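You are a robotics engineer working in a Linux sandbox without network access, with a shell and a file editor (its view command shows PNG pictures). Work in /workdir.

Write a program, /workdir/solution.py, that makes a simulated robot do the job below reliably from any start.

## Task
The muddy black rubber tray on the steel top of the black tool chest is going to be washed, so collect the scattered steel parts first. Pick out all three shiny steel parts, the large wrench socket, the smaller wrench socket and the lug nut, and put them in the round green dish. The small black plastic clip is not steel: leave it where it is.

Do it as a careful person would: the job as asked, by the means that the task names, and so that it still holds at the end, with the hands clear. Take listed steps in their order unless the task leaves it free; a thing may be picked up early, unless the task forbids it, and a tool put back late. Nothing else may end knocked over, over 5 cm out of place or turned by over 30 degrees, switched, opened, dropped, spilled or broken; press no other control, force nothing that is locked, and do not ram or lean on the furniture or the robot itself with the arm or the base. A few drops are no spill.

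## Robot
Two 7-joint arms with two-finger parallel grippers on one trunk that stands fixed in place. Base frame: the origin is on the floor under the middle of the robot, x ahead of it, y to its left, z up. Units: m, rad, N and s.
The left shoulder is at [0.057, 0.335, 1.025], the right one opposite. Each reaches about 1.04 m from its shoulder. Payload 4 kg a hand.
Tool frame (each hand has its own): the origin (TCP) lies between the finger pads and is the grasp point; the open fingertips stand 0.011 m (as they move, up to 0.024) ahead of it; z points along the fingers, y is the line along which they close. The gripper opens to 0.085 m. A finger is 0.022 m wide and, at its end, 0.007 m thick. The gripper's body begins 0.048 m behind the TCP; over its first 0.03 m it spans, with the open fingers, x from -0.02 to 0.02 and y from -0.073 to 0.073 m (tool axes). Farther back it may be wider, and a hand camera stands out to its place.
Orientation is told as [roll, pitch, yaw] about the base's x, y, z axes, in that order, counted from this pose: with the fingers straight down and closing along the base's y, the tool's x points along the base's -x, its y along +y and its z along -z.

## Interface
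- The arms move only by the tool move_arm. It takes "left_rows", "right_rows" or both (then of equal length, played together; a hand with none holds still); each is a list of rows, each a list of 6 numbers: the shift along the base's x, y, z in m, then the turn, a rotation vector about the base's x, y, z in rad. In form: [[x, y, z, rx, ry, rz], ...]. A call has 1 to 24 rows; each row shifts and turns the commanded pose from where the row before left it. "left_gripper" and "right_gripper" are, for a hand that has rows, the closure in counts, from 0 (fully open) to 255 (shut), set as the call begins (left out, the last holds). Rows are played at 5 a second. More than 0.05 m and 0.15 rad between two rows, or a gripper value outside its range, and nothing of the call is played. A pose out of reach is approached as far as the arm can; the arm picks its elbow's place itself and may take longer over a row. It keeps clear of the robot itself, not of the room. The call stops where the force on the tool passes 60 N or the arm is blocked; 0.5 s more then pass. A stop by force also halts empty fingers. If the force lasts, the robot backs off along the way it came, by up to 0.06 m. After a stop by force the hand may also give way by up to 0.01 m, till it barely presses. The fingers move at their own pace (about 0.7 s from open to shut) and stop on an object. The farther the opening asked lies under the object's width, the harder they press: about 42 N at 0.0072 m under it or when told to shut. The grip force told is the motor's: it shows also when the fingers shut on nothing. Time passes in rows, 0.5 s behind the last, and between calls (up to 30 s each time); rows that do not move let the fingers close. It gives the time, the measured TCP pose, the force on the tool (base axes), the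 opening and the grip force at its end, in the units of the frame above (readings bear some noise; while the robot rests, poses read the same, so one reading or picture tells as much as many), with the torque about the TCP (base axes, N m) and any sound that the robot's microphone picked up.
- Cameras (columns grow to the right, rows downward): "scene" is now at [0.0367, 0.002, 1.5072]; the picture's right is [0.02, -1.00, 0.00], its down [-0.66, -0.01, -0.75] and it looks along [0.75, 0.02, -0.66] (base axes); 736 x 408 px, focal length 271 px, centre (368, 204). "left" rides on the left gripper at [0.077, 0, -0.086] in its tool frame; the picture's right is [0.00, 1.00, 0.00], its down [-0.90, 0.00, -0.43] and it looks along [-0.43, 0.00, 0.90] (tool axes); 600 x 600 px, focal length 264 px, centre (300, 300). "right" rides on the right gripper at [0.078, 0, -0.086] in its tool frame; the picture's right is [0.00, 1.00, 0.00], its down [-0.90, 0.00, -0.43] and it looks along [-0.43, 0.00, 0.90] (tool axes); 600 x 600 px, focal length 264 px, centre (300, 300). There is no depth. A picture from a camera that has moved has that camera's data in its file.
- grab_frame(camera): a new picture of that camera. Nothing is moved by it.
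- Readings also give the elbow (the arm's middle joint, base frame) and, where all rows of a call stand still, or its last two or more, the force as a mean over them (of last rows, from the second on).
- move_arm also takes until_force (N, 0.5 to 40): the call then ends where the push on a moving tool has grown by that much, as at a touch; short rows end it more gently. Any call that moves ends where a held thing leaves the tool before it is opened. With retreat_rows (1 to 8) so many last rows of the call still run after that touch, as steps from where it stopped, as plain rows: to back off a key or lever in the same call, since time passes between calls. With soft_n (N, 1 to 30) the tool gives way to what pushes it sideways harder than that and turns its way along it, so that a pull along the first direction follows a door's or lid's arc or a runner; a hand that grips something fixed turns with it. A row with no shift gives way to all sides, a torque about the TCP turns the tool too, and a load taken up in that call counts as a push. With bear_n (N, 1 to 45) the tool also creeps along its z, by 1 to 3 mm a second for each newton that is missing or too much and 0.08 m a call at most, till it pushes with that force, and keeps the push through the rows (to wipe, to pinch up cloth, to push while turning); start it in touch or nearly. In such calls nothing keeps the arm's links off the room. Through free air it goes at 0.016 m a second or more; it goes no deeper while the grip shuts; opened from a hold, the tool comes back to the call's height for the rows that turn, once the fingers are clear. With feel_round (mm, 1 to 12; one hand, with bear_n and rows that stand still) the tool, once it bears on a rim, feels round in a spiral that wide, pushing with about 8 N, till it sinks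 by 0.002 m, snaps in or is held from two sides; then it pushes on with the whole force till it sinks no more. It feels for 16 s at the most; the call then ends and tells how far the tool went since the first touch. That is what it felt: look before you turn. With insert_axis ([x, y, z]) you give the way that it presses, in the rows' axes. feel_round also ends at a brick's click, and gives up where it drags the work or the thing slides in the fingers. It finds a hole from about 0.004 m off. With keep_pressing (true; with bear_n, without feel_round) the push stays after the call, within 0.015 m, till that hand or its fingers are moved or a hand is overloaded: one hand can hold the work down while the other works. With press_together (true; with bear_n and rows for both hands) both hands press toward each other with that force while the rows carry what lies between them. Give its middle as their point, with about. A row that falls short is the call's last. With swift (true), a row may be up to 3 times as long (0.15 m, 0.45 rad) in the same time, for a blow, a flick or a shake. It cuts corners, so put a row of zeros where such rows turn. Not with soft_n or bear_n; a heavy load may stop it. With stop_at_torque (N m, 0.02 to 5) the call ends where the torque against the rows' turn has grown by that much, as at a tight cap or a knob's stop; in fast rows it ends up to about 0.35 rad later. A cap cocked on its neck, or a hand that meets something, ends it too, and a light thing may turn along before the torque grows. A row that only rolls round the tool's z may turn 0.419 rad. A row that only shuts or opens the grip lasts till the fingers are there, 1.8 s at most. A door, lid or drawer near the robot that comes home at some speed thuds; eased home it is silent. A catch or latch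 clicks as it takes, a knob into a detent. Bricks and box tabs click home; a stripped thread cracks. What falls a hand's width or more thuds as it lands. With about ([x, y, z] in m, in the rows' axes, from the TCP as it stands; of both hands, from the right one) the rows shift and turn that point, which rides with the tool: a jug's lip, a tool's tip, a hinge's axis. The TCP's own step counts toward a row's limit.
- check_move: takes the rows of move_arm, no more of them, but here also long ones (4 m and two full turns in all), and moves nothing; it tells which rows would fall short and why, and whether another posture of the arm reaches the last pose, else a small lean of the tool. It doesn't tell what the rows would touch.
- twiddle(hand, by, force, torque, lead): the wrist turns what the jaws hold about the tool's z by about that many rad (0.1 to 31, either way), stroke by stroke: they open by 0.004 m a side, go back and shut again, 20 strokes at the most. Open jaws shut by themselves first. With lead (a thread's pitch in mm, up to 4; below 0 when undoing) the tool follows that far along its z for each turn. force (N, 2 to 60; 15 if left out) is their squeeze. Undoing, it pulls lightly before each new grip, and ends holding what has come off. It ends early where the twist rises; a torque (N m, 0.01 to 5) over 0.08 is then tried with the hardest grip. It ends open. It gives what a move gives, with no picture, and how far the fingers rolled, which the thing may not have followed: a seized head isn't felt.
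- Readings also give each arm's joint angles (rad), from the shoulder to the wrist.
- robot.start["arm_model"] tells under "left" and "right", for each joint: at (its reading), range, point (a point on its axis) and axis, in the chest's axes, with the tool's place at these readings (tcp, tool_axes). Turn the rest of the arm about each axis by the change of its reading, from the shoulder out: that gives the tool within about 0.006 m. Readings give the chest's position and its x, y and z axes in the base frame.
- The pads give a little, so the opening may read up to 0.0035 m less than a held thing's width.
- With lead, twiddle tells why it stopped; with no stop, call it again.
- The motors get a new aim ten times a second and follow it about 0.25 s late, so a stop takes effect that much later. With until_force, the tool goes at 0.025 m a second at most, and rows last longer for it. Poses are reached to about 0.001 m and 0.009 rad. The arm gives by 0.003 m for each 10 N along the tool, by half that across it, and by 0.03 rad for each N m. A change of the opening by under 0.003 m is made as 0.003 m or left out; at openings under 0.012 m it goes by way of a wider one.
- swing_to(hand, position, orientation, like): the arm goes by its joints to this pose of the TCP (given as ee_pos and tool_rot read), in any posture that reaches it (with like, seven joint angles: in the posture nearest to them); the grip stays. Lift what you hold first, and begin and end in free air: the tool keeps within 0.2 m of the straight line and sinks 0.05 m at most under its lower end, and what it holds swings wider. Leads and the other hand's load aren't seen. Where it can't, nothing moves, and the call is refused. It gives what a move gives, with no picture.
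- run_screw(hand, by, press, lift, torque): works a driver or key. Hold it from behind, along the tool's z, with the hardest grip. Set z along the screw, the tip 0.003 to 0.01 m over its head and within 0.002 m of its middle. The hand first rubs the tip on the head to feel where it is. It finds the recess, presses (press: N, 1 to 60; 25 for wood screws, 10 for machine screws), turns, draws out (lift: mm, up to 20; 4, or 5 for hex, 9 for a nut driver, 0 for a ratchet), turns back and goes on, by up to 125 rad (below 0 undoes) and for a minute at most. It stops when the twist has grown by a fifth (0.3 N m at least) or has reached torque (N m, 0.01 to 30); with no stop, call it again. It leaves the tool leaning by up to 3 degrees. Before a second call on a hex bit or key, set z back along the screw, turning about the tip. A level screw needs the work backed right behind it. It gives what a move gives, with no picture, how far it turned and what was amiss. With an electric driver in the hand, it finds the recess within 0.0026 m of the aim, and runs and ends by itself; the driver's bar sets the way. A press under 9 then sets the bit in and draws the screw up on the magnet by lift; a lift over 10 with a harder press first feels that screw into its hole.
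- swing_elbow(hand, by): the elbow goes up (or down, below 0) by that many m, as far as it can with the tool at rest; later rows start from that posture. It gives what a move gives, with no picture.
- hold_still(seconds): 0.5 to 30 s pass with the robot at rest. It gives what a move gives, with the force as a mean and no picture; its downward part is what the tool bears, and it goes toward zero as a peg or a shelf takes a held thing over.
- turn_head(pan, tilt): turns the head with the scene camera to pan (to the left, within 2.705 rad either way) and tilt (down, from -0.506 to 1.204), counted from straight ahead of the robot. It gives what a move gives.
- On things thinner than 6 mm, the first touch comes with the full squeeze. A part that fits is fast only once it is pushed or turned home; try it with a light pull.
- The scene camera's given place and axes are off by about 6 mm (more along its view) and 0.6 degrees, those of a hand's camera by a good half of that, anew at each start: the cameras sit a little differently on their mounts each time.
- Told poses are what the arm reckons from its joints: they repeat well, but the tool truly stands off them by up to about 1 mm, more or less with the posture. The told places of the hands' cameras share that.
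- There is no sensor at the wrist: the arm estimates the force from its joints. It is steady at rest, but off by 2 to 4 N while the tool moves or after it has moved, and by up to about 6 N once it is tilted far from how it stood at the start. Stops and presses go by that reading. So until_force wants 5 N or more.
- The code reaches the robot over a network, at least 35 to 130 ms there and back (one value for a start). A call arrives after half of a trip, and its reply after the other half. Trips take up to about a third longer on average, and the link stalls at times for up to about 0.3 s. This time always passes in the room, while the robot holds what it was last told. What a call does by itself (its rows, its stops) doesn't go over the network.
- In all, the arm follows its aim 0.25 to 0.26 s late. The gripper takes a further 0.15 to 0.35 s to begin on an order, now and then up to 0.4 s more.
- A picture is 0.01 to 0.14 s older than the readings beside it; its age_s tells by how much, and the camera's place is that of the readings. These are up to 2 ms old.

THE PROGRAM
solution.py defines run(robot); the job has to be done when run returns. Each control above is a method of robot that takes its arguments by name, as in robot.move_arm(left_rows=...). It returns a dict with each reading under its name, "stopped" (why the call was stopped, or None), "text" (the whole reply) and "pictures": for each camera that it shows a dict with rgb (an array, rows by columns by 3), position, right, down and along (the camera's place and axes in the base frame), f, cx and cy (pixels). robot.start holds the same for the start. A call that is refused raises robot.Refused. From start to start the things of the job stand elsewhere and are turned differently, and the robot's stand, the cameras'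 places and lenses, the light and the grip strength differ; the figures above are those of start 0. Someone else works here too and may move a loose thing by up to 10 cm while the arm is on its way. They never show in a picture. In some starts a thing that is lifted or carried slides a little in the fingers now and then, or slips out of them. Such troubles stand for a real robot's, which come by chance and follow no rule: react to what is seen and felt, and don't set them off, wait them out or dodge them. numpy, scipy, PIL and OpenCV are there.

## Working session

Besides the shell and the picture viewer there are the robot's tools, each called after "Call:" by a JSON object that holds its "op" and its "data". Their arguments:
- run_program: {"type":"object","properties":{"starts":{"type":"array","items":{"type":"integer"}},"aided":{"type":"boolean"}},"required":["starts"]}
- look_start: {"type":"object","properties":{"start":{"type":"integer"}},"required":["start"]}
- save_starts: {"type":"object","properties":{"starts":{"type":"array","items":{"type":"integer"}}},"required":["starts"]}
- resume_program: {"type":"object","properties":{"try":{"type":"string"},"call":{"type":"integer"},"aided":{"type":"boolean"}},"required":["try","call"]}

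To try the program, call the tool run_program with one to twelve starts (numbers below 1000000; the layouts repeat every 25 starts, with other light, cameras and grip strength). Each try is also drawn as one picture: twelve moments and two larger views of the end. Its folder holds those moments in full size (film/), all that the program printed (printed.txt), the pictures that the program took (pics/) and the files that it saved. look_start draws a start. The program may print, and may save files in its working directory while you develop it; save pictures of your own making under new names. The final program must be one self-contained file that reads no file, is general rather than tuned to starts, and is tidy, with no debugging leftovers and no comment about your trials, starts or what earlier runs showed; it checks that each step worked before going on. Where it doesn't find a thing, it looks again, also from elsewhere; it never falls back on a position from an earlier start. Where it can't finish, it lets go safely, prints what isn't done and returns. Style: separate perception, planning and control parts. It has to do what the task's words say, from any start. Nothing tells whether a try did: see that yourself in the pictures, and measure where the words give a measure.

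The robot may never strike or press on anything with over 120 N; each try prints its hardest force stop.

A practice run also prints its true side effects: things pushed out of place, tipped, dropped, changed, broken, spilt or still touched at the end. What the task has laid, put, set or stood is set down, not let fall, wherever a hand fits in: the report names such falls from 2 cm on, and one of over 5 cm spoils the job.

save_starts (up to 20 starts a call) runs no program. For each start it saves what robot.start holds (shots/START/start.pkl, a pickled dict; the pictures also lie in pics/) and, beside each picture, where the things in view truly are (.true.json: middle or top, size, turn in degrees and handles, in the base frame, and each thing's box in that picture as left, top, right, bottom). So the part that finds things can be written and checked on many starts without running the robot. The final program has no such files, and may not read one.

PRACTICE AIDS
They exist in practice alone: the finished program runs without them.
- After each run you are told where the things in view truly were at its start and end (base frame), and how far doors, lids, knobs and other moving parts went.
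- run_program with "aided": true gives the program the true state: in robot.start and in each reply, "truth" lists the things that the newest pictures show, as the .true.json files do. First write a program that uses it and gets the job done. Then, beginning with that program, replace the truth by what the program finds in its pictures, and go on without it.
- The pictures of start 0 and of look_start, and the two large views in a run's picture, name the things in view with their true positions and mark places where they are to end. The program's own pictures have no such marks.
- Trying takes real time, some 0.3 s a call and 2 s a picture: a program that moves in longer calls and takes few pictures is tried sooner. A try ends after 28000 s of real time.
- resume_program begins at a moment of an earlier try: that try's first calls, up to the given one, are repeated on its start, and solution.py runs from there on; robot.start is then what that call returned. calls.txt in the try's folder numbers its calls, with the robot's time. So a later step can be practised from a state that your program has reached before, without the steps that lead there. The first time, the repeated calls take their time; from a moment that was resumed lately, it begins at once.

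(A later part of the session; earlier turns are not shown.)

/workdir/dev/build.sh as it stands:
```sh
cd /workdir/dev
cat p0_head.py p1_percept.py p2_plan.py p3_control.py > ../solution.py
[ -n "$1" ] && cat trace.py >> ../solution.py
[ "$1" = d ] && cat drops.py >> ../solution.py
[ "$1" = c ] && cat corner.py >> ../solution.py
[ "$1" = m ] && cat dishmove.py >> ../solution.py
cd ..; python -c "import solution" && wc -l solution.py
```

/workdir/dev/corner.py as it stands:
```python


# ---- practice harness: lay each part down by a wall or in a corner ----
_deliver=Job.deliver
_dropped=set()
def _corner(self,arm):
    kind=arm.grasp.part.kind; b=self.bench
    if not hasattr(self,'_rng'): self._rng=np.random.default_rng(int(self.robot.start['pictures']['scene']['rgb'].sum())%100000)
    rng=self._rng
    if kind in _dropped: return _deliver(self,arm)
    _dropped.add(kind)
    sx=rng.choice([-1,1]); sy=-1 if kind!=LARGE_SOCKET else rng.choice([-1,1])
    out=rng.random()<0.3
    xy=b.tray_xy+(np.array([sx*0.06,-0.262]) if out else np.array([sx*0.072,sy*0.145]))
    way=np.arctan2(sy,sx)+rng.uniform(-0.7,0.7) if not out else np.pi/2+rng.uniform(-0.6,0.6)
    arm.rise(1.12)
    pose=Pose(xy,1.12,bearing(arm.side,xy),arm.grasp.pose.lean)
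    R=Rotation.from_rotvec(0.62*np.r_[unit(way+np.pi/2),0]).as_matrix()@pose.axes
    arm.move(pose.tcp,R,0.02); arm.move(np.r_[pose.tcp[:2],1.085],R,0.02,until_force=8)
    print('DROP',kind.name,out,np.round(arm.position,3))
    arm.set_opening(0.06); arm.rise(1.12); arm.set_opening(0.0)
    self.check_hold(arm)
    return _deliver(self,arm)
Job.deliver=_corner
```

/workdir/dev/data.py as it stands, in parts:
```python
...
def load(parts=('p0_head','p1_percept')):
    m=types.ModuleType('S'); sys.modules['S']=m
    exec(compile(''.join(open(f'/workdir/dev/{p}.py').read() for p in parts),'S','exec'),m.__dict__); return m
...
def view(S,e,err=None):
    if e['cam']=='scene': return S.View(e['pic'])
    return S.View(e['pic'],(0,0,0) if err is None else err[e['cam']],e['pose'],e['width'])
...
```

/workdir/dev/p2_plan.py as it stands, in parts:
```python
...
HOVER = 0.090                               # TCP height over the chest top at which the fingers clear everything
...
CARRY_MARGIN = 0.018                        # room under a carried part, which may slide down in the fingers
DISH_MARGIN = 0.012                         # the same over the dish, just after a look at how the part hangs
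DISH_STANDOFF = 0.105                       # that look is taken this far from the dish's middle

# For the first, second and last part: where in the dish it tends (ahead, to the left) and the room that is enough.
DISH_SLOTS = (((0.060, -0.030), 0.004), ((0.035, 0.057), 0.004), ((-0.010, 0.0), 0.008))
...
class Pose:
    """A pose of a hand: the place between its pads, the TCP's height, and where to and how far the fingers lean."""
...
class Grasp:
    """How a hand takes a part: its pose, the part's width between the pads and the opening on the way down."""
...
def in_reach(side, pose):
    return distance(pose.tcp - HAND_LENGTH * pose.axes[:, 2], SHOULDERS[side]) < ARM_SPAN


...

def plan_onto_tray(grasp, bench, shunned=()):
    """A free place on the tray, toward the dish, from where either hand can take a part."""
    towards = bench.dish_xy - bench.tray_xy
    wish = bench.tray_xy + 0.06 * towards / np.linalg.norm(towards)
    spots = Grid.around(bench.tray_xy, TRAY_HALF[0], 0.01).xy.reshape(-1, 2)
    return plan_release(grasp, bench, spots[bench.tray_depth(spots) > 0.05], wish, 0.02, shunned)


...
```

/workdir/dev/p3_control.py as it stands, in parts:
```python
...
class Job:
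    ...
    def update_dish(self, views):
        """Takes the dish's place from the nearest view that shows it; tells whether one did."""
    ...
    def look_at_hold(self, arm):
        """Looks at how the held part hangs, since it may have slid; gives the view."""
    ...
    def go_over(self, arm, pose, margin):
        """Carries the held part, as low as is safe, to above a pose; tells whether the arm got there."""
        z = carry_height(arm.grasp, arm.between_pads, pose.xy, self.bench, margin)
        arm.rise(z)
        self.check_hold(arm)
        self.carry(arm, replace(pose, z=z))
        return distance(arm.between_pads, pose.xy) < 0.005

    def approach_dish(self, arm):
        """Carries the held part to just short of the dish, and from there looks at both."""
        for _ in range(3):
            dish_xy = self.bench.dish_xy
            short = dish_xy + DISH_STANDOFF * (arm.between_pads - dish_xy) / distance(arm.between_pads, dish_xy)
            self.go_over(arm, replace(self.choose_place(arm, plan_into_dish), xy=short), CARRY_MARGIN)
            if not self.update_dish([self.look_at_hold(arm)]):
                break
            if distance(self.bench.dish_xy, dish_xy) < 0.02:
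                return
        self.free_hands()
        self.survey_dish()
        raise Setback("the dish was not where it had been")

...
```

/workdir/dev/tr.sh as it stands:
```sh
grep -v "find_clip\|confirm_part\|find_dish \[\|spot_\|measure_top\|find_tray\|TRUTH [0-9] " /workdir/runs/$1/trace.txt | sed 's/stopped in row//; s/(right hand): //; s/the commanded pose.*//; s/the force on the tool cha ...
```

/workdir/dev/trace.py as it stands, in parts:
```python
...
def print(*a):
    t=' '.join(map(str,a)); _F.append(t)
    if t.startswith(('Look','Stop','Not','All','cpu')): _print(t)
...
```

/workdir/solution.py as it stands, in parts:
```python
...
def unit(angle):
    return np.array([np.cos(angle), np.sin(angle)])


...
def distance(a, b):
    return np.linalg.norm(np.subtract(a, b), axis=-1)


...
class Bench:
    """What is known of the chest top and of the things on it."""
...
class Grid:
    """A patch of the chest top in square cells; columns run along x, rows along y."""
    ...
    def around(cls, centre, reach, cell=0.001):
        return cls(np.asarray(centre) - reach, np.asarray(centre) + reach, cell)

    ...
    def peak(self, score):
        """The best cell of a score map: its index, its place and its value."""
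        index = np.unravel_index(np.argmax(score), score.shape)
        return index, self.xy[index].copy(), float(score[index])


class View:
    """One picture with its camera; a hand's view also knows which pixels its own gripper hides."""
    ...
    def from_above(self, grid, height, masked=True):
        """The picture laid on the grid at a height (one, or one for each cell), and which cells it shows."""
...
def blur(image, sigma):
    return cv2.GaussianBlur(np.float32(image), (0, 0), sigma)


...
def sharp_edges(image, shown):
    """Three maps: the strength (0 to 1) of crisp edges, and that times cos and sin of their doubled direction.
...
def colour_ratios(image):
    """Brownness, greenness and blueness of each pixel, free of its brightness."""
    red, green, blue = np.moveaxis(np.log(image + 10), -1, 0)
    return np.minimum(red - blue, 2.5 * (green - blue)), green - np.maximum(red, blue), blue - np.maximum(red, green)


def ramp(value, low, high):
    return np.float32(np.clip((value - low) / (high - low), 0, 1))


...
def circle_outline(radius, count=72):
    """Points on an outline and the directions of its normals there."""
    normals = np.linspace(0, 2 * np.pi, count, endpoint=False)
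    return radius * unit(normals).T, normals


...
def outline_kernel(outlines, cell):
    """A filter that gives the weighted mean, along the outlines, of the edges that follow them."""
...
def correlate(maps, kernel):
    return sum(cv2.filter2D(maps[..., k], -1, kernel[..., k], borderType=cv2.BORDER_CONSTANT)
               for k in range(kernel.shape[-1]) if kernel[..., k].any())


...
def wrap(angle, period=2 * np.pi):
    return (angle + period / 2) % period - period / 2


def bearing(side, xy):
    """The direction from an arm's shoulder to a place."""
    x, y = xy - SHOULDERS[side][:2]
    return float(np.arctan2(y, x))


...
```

View /tmp/sheet.png

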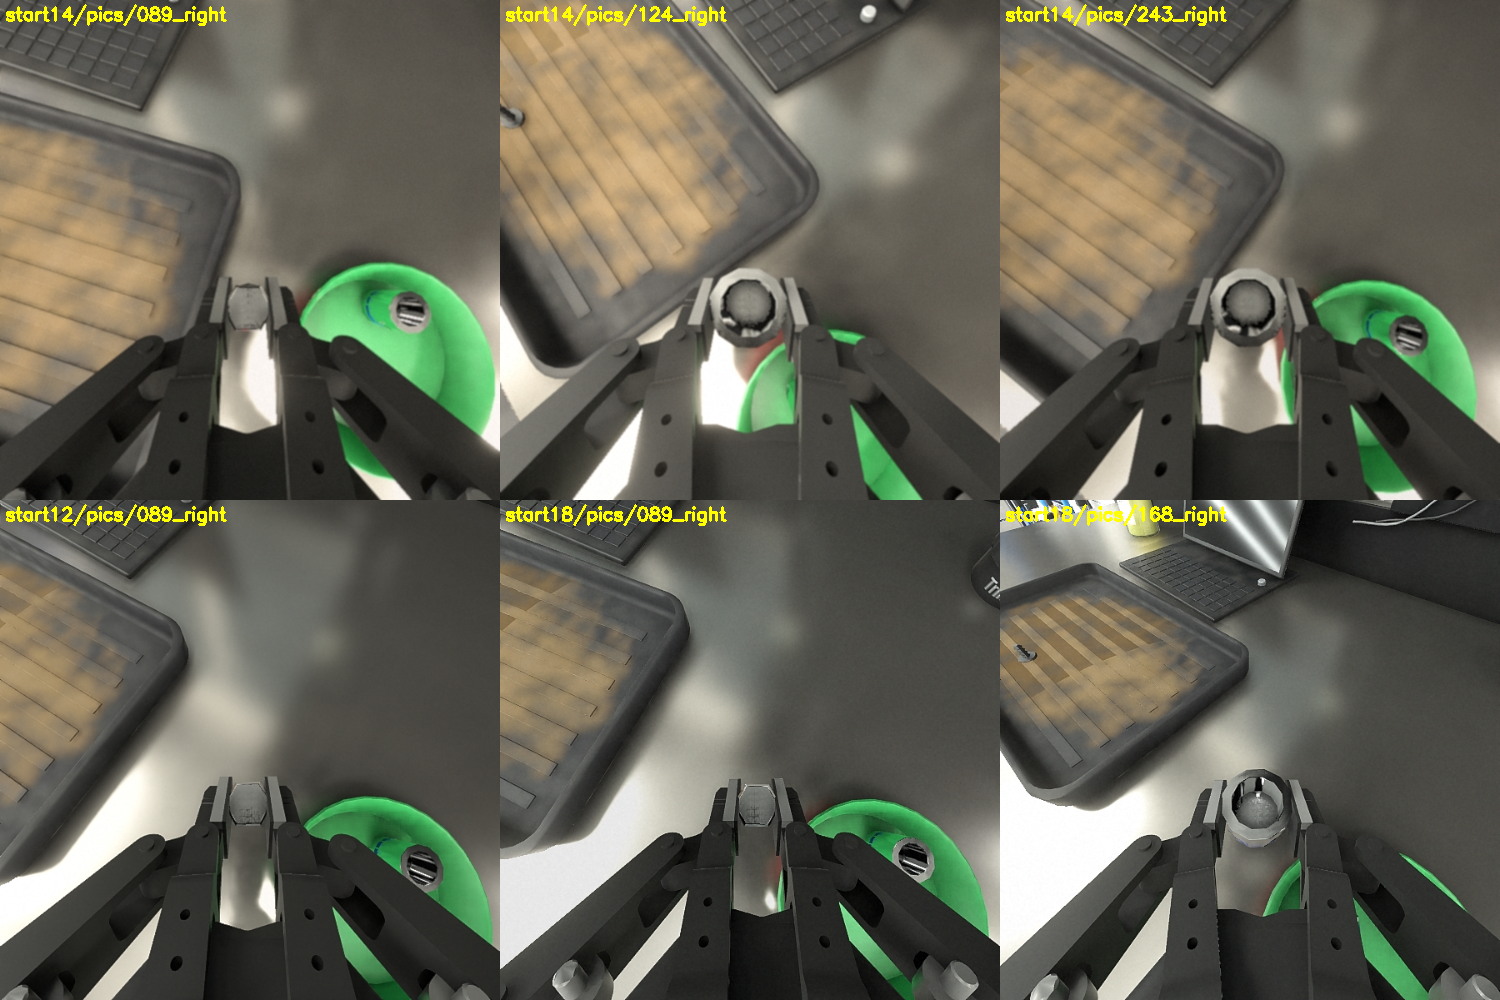

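```bash
cd /workdir && cat > dev/standoff.py <<'EOF'
import sys,glob,json,numpy as np,cv2
sys.path.insert(0,'/workdir')
import solution as S
dish={12:(0.691,-0.241),13:(0.806,-0.273),14:(0.591,-0.198),15:(0.645,-0.376),16:(0.651,-0.346),17:(0.577,-0.172),18:(0.686,-0.311),19:(0.628,-0.421),20:(0.764,-0.184),21:(0.536,-0.432),22:(0.676,-0.36),23:(0.793,-0.185)}
C=np.array([[0,1,0],[-0.9026,0,-0.4305],[-0.4305,0,0.9026]])
rows=[]
def score(view,bench):
    grid = S.Grid.around(bench.dish_xy, 0.2)
    image, shown = view.from_above(grid, bench.top + S.DISH_RIM)
    green = S.ramp(S.colour_ratios(image)[1], 0.1, 0.35) * shown
    lined = cv2.dilate(green, np.ones((7, 7), np.uint8))[..., None] * S.sharp_edges(image, shown)
    rim = S.correlate(lined, S.outline_kernel([(S.circle_outline(S.DISH_RADIUS, 360), 1.0)], grid.cell))
    offsets = S.distance(S.Grid.around((0, 0), 0.0705).xy, -0.0005)
    inside = np.float32((offsets < S.DISH_RADIUS - 0.001) & (offsets > S.DISH_RADIUS - 0.009))
    _, xy, sc = grid.peak(S.blur(rim * cv2.filter2D(green, -1, inside / inside.sum()), 0.7))
    return xy,sc
for s,d in dish.items():
    d=np.array(d)
    for f in sorted(glob.glob(f'runs/016_start{s}/pics/*_*t.json')):
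        j=json.load(open(f)); A=np.array([j['right'],j['down'],j['along']])
        T=A.T@C
        p=np.array(j['position'])-T@np.array([0.078,0,-0.086])
        xy=(p+0.012*T[:,2])[:2]
        if abs(np.linalg.norm(xy-d)-0.105)<0.006 and p[2]<1.11:
            h=np.arctan2(T[1,2],T[0,2]); lean=np.arccos(-T[2,2])
            off=np.degrees(S.wrap(np.arctan2(*(d-xy)[::-1])-h))
            j['rgb']=cv2.imread(f[:-4]+'png')[...,::-1]
            b=S.Bench(); b.dish_xy=d
            xy2,sc=score(S.View(j,(0,0,0),(p,T),0.028),b)
            side='right' if 'right' in f else 'left'
            rows.append((round(off),s,f.split('/')[-1],round(np.degrees(h)),round(np.degrees(S.bearing(side,xy))),round(np.degrees(lean)),round(sc,3),round(1e3*np.linalg.norm(xy2-d),1)))
for r in sorted(rows): print(*r)
EOF
python3 dev/standoff.py
```

```text
-146 14 124_right.json 53 24 35 0.002 3.2
-140 18 168_right.json 42 11 55 0.0 77.2
-139 14 164_right.json 53 25 35 0.002 3.2
-139 14 204_right.json 53 25 35 0.002 3.2
-127 18 089_right.json 25 11 40 0.047 3.6
-125 12 089_right.json 31 17 40 0.06 3.2
-120 14 243_right.json 34 25 35 0.097 3.2
-117 18 207_right.json 22 11 35 0.114 4.2
-113 15 125_right.json 15 6 35 0.109 6.4
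-112 14 089_right.json 17 24 35 0.136 3.2
-112 17 159_right.json 17 27 35 0.109 6.7
-112 23 089_right.json 34 20 40 0.148 2.0
-110 13 154_right.json 24 13 45 0.151 1.0
-107 16 124_right.json 19 9 35 0.153 2.8
-104 19 118_right.json 15 2 35 0.22 2.8
-104 22 128_right.json 18 8 35 0.19 4.1
-101 15 089_right.json -1 6 35 0.16 7.6
-101 19 153_right.json 12 2 35 0.232 3.6
-99 18 131_right.json 5 11 35 0.21 4.1
-99 20 125_right.json 32 20 35 0.213 4.1
-98 12 133_right.json 10 17 35 0.208 3.0
-95 17 052_right.json 17 28 35 0.145 8.1
-91 16 089_right.json 3 9 35 0.211 3.6
-91 18 053_right.json 2 12 35 0.263 4.1
-91 23 127_right.json 12 20 50 0.254 2.2
-90 13 119_right.json 6 12 35 0.297 1.0
-89 12 169_left.json -3 -36 50 0.241 0.0
-89 14 053_right.json 14 25 35 0.241 4.1
-89 21 107_right.json -8 1 35 0.205 8.2
-87 12 053_right.json 7 18 35 0.263 3.0
-86 22 091_right.json 1 8 35 0.292 4.5
-84 15 053_right.json -5 6 35 0.242 7.6
-84 21 144_right.json -10 1 35 0.298 10.0
-76 20 089_right.json 15 20 35 0.347 4.1
-74 13 082_right.json 4 13 35 0.469 1.0
-70 16 053_right.json -2 9 35 0.286 4.2
-69 22 053_right.json -2 7 35 0.434 5.4
-67 19 053_right.json -9 2 35 0.614 2.2
-66 23 053_right.json 11 19 35 0.5 2.2
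-55 17 122_left.json -43 -37 35 0.761 2.0
-54 20 053_right.json 12 19 35 0.599 3.2
```

```bash
cd /workdir && cp solution.py dev/solution_v016.py && python3 - <<'EOF'
p='dev/p2_plan.py'
s=open(p).read()
s=s.replace('''DISH_STANDOFF = 0.105                       # that look is taken this far from the dish's middle
''','''DISH_STANDOFF = 0.105                       # that look is taken this far from the dish's middle
DISH_SIGHT = np.radians(95)                 # farther round from the fingers' heading, the gripper hides the dish
''')
s=s.replace('''def plan_onto_tray(''','''def plan_standoff(grasp, start, bench):
    """The pose just short of the dish, nearest to the way from a place, from which the hand's camera sees it."""
    x, y = bench.dish_xy - start
    options = []
    for detour, swing in product(np.radians(np.arange(-180, 180, 10)), np.radians(np.arange(-30, 31, 10))):
        inward = np.arctan2(y, x) + detour
        xy = bench.dish_xy - DISH_STANDOFF * unit(inward)
        pose = Pose(xy, bench.top + HOVER, bearing(grasp.side, xy) + swing, grasp.pose.lean)
        hidden = abs(wrap(inward - pose.heading)) > DISH_SIGHT
        options.append(((not in_reach(grasp.side, pose), hidden, 2 * abs(detour) + abs(swing)), pose))
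    return min(options, key=lambda option: option[0])[1]


def plan_onto_tray(''')
open(p,'w').write(s)
p='dev/p3_control.py'
s=open(p).read()
old=s[s.index('            short = dish_xy + DISH_STANDOFF'):s.index('            if not self.update_dish([self.look_at_hold(arm)])')]
s=s.replace(old,'            self.go_over(arm, plan_standoff(arm.grasp, arm.between_pads, self.bench), CARRY_MARGIN)\n')
s=s.replace('the dish was not where it had been','the dish was not seen where it had been')
open(p,'w').write(s)
EOF
sh dev/build.sh && grep -n -A14 'def approach_dish' solution.py && python3 - <<'EOF'
import sys,time,numpy as np
sys.path.insert(0,'/workdir')
import solution as S
cases=[((0.591,-0.198),(0.615,0.257),'right',35),((0.686,-0.311),(0.768,0.24),'right',55),((0.686,-0.311),(0.778,0.12),'right',40),((0.536,-0.17),(0.77,0.0),'right',35),((0.806,-0.273),(0.676,-0.04),'right',35),((0.577,-0.172),(0.615,0.255),'left',35),((0.691,-0.241),(0.715,0.304),'left',50),((0.6,-0.3),(0.75,-0.3),'right',35),((0.6,-0.3),(0.6,-0.3),'right',35)]
for d,s,side,lean in cases:
    b=S.Bench(); b.dish_xy=np.array(d)
    g=S.Grasp(side,None,S.Pose(np.array(s),1.05,0,np.radians(lean)),0.03,0.05,0.03)
    t=time.time(); p=S.plan_standoff(g,np.array(s),b)
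    print(d,s,side,np.round(p.xy-d,3),round(np.degrees(p.heading)),round(np.degrees(S.bearing(side,p.xy))),S.in_reach(side,p),round(time.time()-t,3))
EOF
cat dev/dishmove.py
```

```text
1316 solution.py
1178:    def approach_dish(self, arm):
1179-        """Carries the held part to just short of the dish, and from there looks at both."""
1180-        for _ in range(3):
1181-            dish_xy = self.bench.dish_xy
1182-            self.go_over(arm, plan_standoff(arm.grasp, arm.between_pads, self.bench), CARRY_MARGIN)
1183-            if not self.update_dish([self.look_at_hold(arm)]):
1184-                break
1185-            if distance(self.bench.dish_xy, dish_xy) < 0.02:
1186-                return
1187-        self.free_hands()
1188-        self.survey_dish()
1189-        raise Setback("the dish was not seen where it had been")
1190-
1191-    def choose_place(self, arm, plan, shunned=()):
1192-        pose = plan(arm.grasp, self.bench, shunned)
(0.591, -0.198) (0.615, 0.257) right [0.006 0.105] -6 24 True 0.008
(0.686, -0.311) (0.768, 0.24) right [0.015 0.104] -9 11 True 0.007
(0.686, -0.311) (0.778, 0.12) right [0.022 0.103] -9 11 True 0.007
(0.536, -0.17) (0.77, 0.0) right [0.007 0.105] -1 29 True 0.007
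(0.806, -0.273) (0.676, -0.04) right [-0.051  0.092] 12 12 True 0.007
(0.577, -0.172) (0.615, 0.255) left [0.009 0.105] -37 -37 True 0.007
(0.691, -0.241) (0.715, 0.304) left [0.005 0.105] -37 -37 True 0.007
(0.6, -0.3) (0.75, -0.3) right [ 0.036 -0.099] 24 -6 True 0.007
(0.6, -0.3) (0.6, -0.3) right [-0.105  0.   ] 5 5 True 0.007


# ---- practice harness: wrong belief of the dish's place ----
_deliver=Job.deliver
_done=set()
def _shifted(self,arm):
    kind=arm.grasp.part.kind
    if not hasattr(self,'_rng'): self._rng=np.random.default_rng(int(self.robot.start['pictures']['scene']['rgb'].sum())%100000)
    if kind not in _done:
        _done.add(kind); d=self._rng.uniform(0.06,0.10)*unit(self._rng.uniform(0,6.28)); print('SHIFT',np.round(d,3))
        self.bench.move_dish(self.bench.dish_xy+d)
    return _deliver(self,arm)
Job.deliver=_shifted
```

```bash
cd /workdir && sh dev/build.sh m
```

```text
1387 solution.py
```

Call:
{"op": "run_program", "data": {"starts": [14,18,12,17], "aided": true}}

```text
start 14: the program ran to its end; ended at 207 s after 163 calls; force stops 0; side effects: none; picture: runs/017_start14/film.png
truly, at the start (base frame, m): socket middle [0.615, 0.257, 1.043], turned -90.0 degrees; detergent dish middle [0.591, -0.198, 1.031], turned -168.0 degrees; socket middle [0.535, 0.027, 1.041], turned -90.0 degrees; lug nut middle [0.625, 0.137, 1.039], turned -90.0 degrees; chest key middle [0.47, -0.209, 1.02], turned -90.0 degrees; chest lock knob middle [0.379, 0.015, 0.947], turned to 0.0 degrees (shut 0.0, open 90.0); trim clip middle [0.515, 0.177, 1.032], turned -90.0 degrees; molded floor liner middle [0.575, 0.137, 1.03], turned -90.0 degrees
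truly, at the end (base frame, m): socket middle [0.575, -0.206, 1.04], turned -101.0 degrees; detergent dish middle [0.591, -0.197, 1.031], turned -168.0 degrees; socket middle [0.625, -0.195, 1.038], turned -114.0 degrees; lug nut middle [0.59, -0.165, 1.036], turned -102.0 degrees; chest key middle [0.47, -0.209, 1.02], turned -90.0 degrees; trim clip middle [0.515, 0.177, 1.032], turned -90.0 degrees
truly, parts that move: chest lock knob turns from 0 (shut) to 90 (open) degrees: 0 at the start, 0 to 0 on the way, 0 at the end; wide top chest drawer slides from 0 (shut) to 464 (open) mm: 0 at the start, 0 to 0 on the way, 0 at the end; tablet power key slides from 0 (shut) to 3 (open) mm: -0 at the start, -0 to -0 on the way, -0 at the end; tablet screen turns from 0 (shut) to 115 (open) degrees: 110.1 at the start, 110.1 to 110.1 on the way, 110.1 at the end; first right chest drawer slides from 0 (shut) to 464 (open) mm: 0 at the start, 0 to 0 on the way, 0 at the end; first left chest drawer slides from 0 (shut) to 464 (open) mm: 0 at the start, 0 to 0 on the way, 0 at the end
Looking again: the dish was not seen where it had been.
All three steel parts are in the dish.
cpu 13 pictures 42

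start 18: the program ran to its end; ended at 206 s after 157 calls; force stops 0; side effects: none; picture: runs/017_start18/film.png
truly, at the start (base frame, m): socket middle [0.768, 0.24, 1.043], turned -90.0 degrees; detergent dish middle [0.686, -0.311, 1.031], turned 162.0 degrees; socket middle [0.688, 0.01, 1.041], turned -90.0 degrees; lug nut middle [0.778, 0.12, 1.039], turned -90.0 degrees; chest key middle [0.57, -0.259, 1.02], turned -90.0 degrees; chest lock knob middle [0.479, -0.035, 0.947], turned to 0.0 degrees (shut 0.0, open 90.0)
truly, at the end (base frame, m): socket middle [0.678, -0.315, 1.04], turned -112.0 degrees; detergent dish middle [0.687, -0.312, 1.031], turned 162.0 degrees; socket middle [0.719, -0.325, 1.038], turned -121.0 degrees; lug nut middle [0.699, -0.284, 1.036], turned -96.0 degrees; chest key middle [0.57, -0.259, 1.02], turned -90.0 degrees
truly, parts that move: chest lock knob turns from 0 (shut) to 90 (open) degrees: 0 at the start, 0 to 0 on the way, 0 at the end; wide top chest drawer slides from 0 (shut) to 464 (open) mm: 0 at the start, 0 to 0 on the way, 0 at the end; tablet power key slides from 0 (shut) to 3 (open) mm: -0 at the start, -0 to -0 on the way, -0 at the end; tablet screen turns from 0 (shut) to 115 (open) degrees: 110.1 at the start, 110.1 to 110.1 on the way, 110.1 at the end; first right chest drawer slides from 0 (shut) to 464 (open) mm: 0 at the start, 0 to 0 on the way, 0 at the end; first left chest drawer slides from 0 (shut) to 464 (open) mm: 0 at the start, 0 to 0 on the way, 0 at the end
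Looking again: the smaller socket is not under the hand.
All three steel parts are in the dish.
cpu 15 pictures 42

start 12: the program ran to its end; ended at 177 s after 133 calls; force stops 0; side effects: none; picture: runs/017_start12/film.png
truly, at the start (base frame, m): socket middle [0.715, 0.304, 1.043], turned -90.0 degrees; detergent dish middle [0.691, -0.241, 1.031], turned 8.0 degrees; socket middle [0.635, 0.074, 1.041], turned -90.0 degrees; lug nut middle [0.725, 0.184, 1.039], turned -90.0 degrees; chest lock knob middle [0.479, -0.035, 0.947], turned to 0.0 degrees (shut 0.0, open 90.0); chest key middle [0.57, -0.259, 1.02], turned -90.0 degrees
truly, at the end (base frame, m): socket middle [0.677, -0.251, 1.04], turned -110.0 degrees; detergent dish middle [0.691, -0.241, 1.031], turned 8.0 degrees; socket middle [0.724, -0.248, 1.038], turned -118.0 degrees; lug nut middle [0.703, -0.211, 1.036], turned -89.0 degrees; chest key middle [0.57, -0.259, 1.02], turned -90.0 degrees; trim clip middle [0.615, 0.224, 1.032], turned -90.0 degrees
truly, parts that move: chest lock knob turns from 0 (shut) to 90 (open) degrees: 0 at the start, 0 to 0 on the way, 0 at the end; wide top chest drawer slides from 0 (shut) to 464 (open) mm: 0 at the start, 0 to 0 on the way, 0 at the end; tablet power key slides from 0 (shut) to 3 (open) mm: -0 at the start, -0 to -0 on the way, -0 at the end; tablet screen turns from 0 (shut) to 115 (open) degrees: 110.1 at the start, 110.1 to 110.1 on the way, 110.1 at the end; first left chest drawer slides from 0 (shut) to 464 (open) mm: 0 at the start, 0 to 0 on the way, 0 at the end; first right chest drawer slides from 0 (shut) to 464 (open) mm: 0 at the start, 0 to 0 on the way, 0 at the end
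All three steel parts are in the dish.
cpu 13 pictures 34

start 17: the program ran to its end; ended at 318 s after 279 calls; force stops 0; side effects: none; picture: runs/017_start17/film.png
truly, at the start (base frame, m): socket middle [0.615, 0.255, 1.043], turned -90.0 degrees; detergent dish middle [0.577, -0.172, 1.031], turned 173.0 degrees; socket middle [0.535, 0.025, 1.041], turned -90.0 degrees; lug nut middle [0.625, 0.135, 1.039], turned -90.0 degrees; chest lock knob middle [0.379, -0.085, 0.947], turned to 0.0 degrees (shut 0.0, open 90.0); chest key middle [0.47, -0.309, 1.02], turned -90.0 degrees; trim clip middle [0.515, 0.175, 1.032], turned -90.0 degrees; molded floor liner middle [0.575, 0.135, 1.03], turned -90.0 degrees; foam cannon head middle [0.55, 0.779, 0.966], turned -90.0 degrees
truly, at the end (base frame, m): socket middle [0.56, -0.184, 1.04], turned -98.0 degrees; detergent dish middle [0.577, -0.172, 1.031], turned 173.0 degrees; socket middle [0.613, -0.167, 1.038], turned -121.0 degrees; lug nut middle [0.574, -0.144, 1.036], turned -101.0 degrees; chest key middle [0.47, -0.309, 1.02], turned -90.0 degrees; foam cannon head middle [0.55, 0.779, 0.966], turned -90.0 degrees; trim clip middle [0.515, 0.175, 1.032], turned -90.0 degrees
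truly, parts that move: chest lock knob turns from 0 (shut) to 90 (open) degrees: 0 at the start, 0 to 0 on the way, 0 at the end; wide top chest drawer slides from 0 (shut) to 464 (open) mm: 0 at the start, 0 to 0 on the way, 0 at the end; tablet power key slides from 0 (shut) to 3 (open) mm: -0 at the start, -0 to -0 on the way, -0 at the end; tablet screen turns from 0 (shut) to 115 (open) degrees: 110.1 at the start, 110.1 to 110.1 on the way, 110.1 at the end; first left chest drawer slides from 0 (shut) to 464 (open) mm: 0 at the start, 0 to 0 on the way, 0 at the end
Looking again: the smaller socket is not under the hand.
Looking again: the dish was not seen where it had been.
Looking again: the lug nut slipped from the fingers.
Looking again: the large socket slipped from the fingers.
Looking again: the dish was not seen where it had been.
All three steel parts are in the dish.
cpu 20 pictures 70
```

```bash
cd /workdir && sh dev/build.sh && sh dev/tr.sh 017_start17 | cut -c1-170 | grep -n -i -B9 -A6 'slipped' | head -90
```

```text
1316 solution.py
28-lower True | right [ 0.6079 -0.1686  1.0528] w 0.0265 t 127.4
29-      TRUTH 30 socket0.027 ([0.613, -0.167, 1.038], 0, -121.0)
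30-locate smaller socket[ 0.6162 -0.1678] yaw 0 s 2.04
31-locate lug nut[0.6272 0.1345] yaw 30 s 1.85
32-choose_grasp G right P[0.627 0.135] z 1.051 h 30 l 35 w 0.019 o 0.05 af 0.0307
33-pick None | right [0.6217 0.1319 1.0509] w 0.0187 t 149.4
34-SHIFT [-0.01   0.093]
35-   measure_sag (lug nut[0.6284 0.1335] yaw 22 s 1.50, 0.0020)
36-      ! move_arm 154.2 [0.554 0.026 1.095] 17.8  7 the held thing left the tool; 
37:Looking again: the lug nut slipped from the fingers.
38-      TRUTH 36 lug nut0.019 ([0.586, 0.058, 1.039], 0, -104.0)
39-   seek_part lug nut[0.5879 0.0581] yaw 15 s 1.63
40-   find_dish None
41-   find_dish None
42-   seek_part lug nut[0.5879 0.0591] yaw 15 s 1.80
43-locate lug nut[0.5879 0.0591] yaw 15 s 1.80
--
48-   plan_release P[ 0.576 -0.143] z 1.051 h 20 l 35
49-      ! move_arm 195.1 [ 0.57  -0.146  1.049] 21.6  5 force
50-lower True | right [ 0.5698 -0.1461  1.0486] w 0.0192 t 195.1
51-      TRUTH 44 lug nut0.019 ([0.574, -0.144, 1.036], 0, -101.0)
52-locate lug nut[ 0.5764 -0.1451] yaw 15 s 1.66
53-locate large socket[0.6172 0.2555] yaw 0 s 2.10
54-choose_grasp G right P[0.617 0.256] z 1.058 h 47 l 35 w 0.0365 o 0.065 af 0.0377
55-pick None | right [0.6128 0.2501 1.0578] w 0.0355 t 217.2
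56-SHIFT [ 0.03  -0.081]
57:Looking again: the large socket slipped from the fingers.
58-      ! move_arm 221.8 [0.613 0.25  1.1  ] 17.4  1 the held thing left the tool; 
59-      TRUTH 49 socket0.037 ([0.618, 0.254, 1.043], 0, -89.0)
60-   seek_part large socket[0.6207 0.2541] yaw 0 s 1.99
61-   seek_part large socket[0.6207 0.2541] yaw 0 s 2.13
62-locate large socket[0.6207 0.2541] yaw 0 s 2.13
63-choose_grasp G right P[0.621 0.254] z 1.058 h 46 l 35 w 0.0365 o 0.065 af 0.0377
```

```bash
cd /workdir && tail -5 solution.py && grep -c -E 'truth|harness|SHIFT|pickle' solution.py; awk 'length>120' solution.py | wc -l; md5sum solution.py
```

```text
    for arm in job.arms.values():
        with suppress(Setback, robot.Refused):
            arm.park(job.bench)
    left = [kind.name for kind in ORDER if kind not in job.in_dish]
    print(f"Not done, not seen in the dish: {', '.join(left)}." if left else "All three steel parts are in the dish.")
0
0
cece77c9b10537e2eafa0011478b252e  solution.py
```

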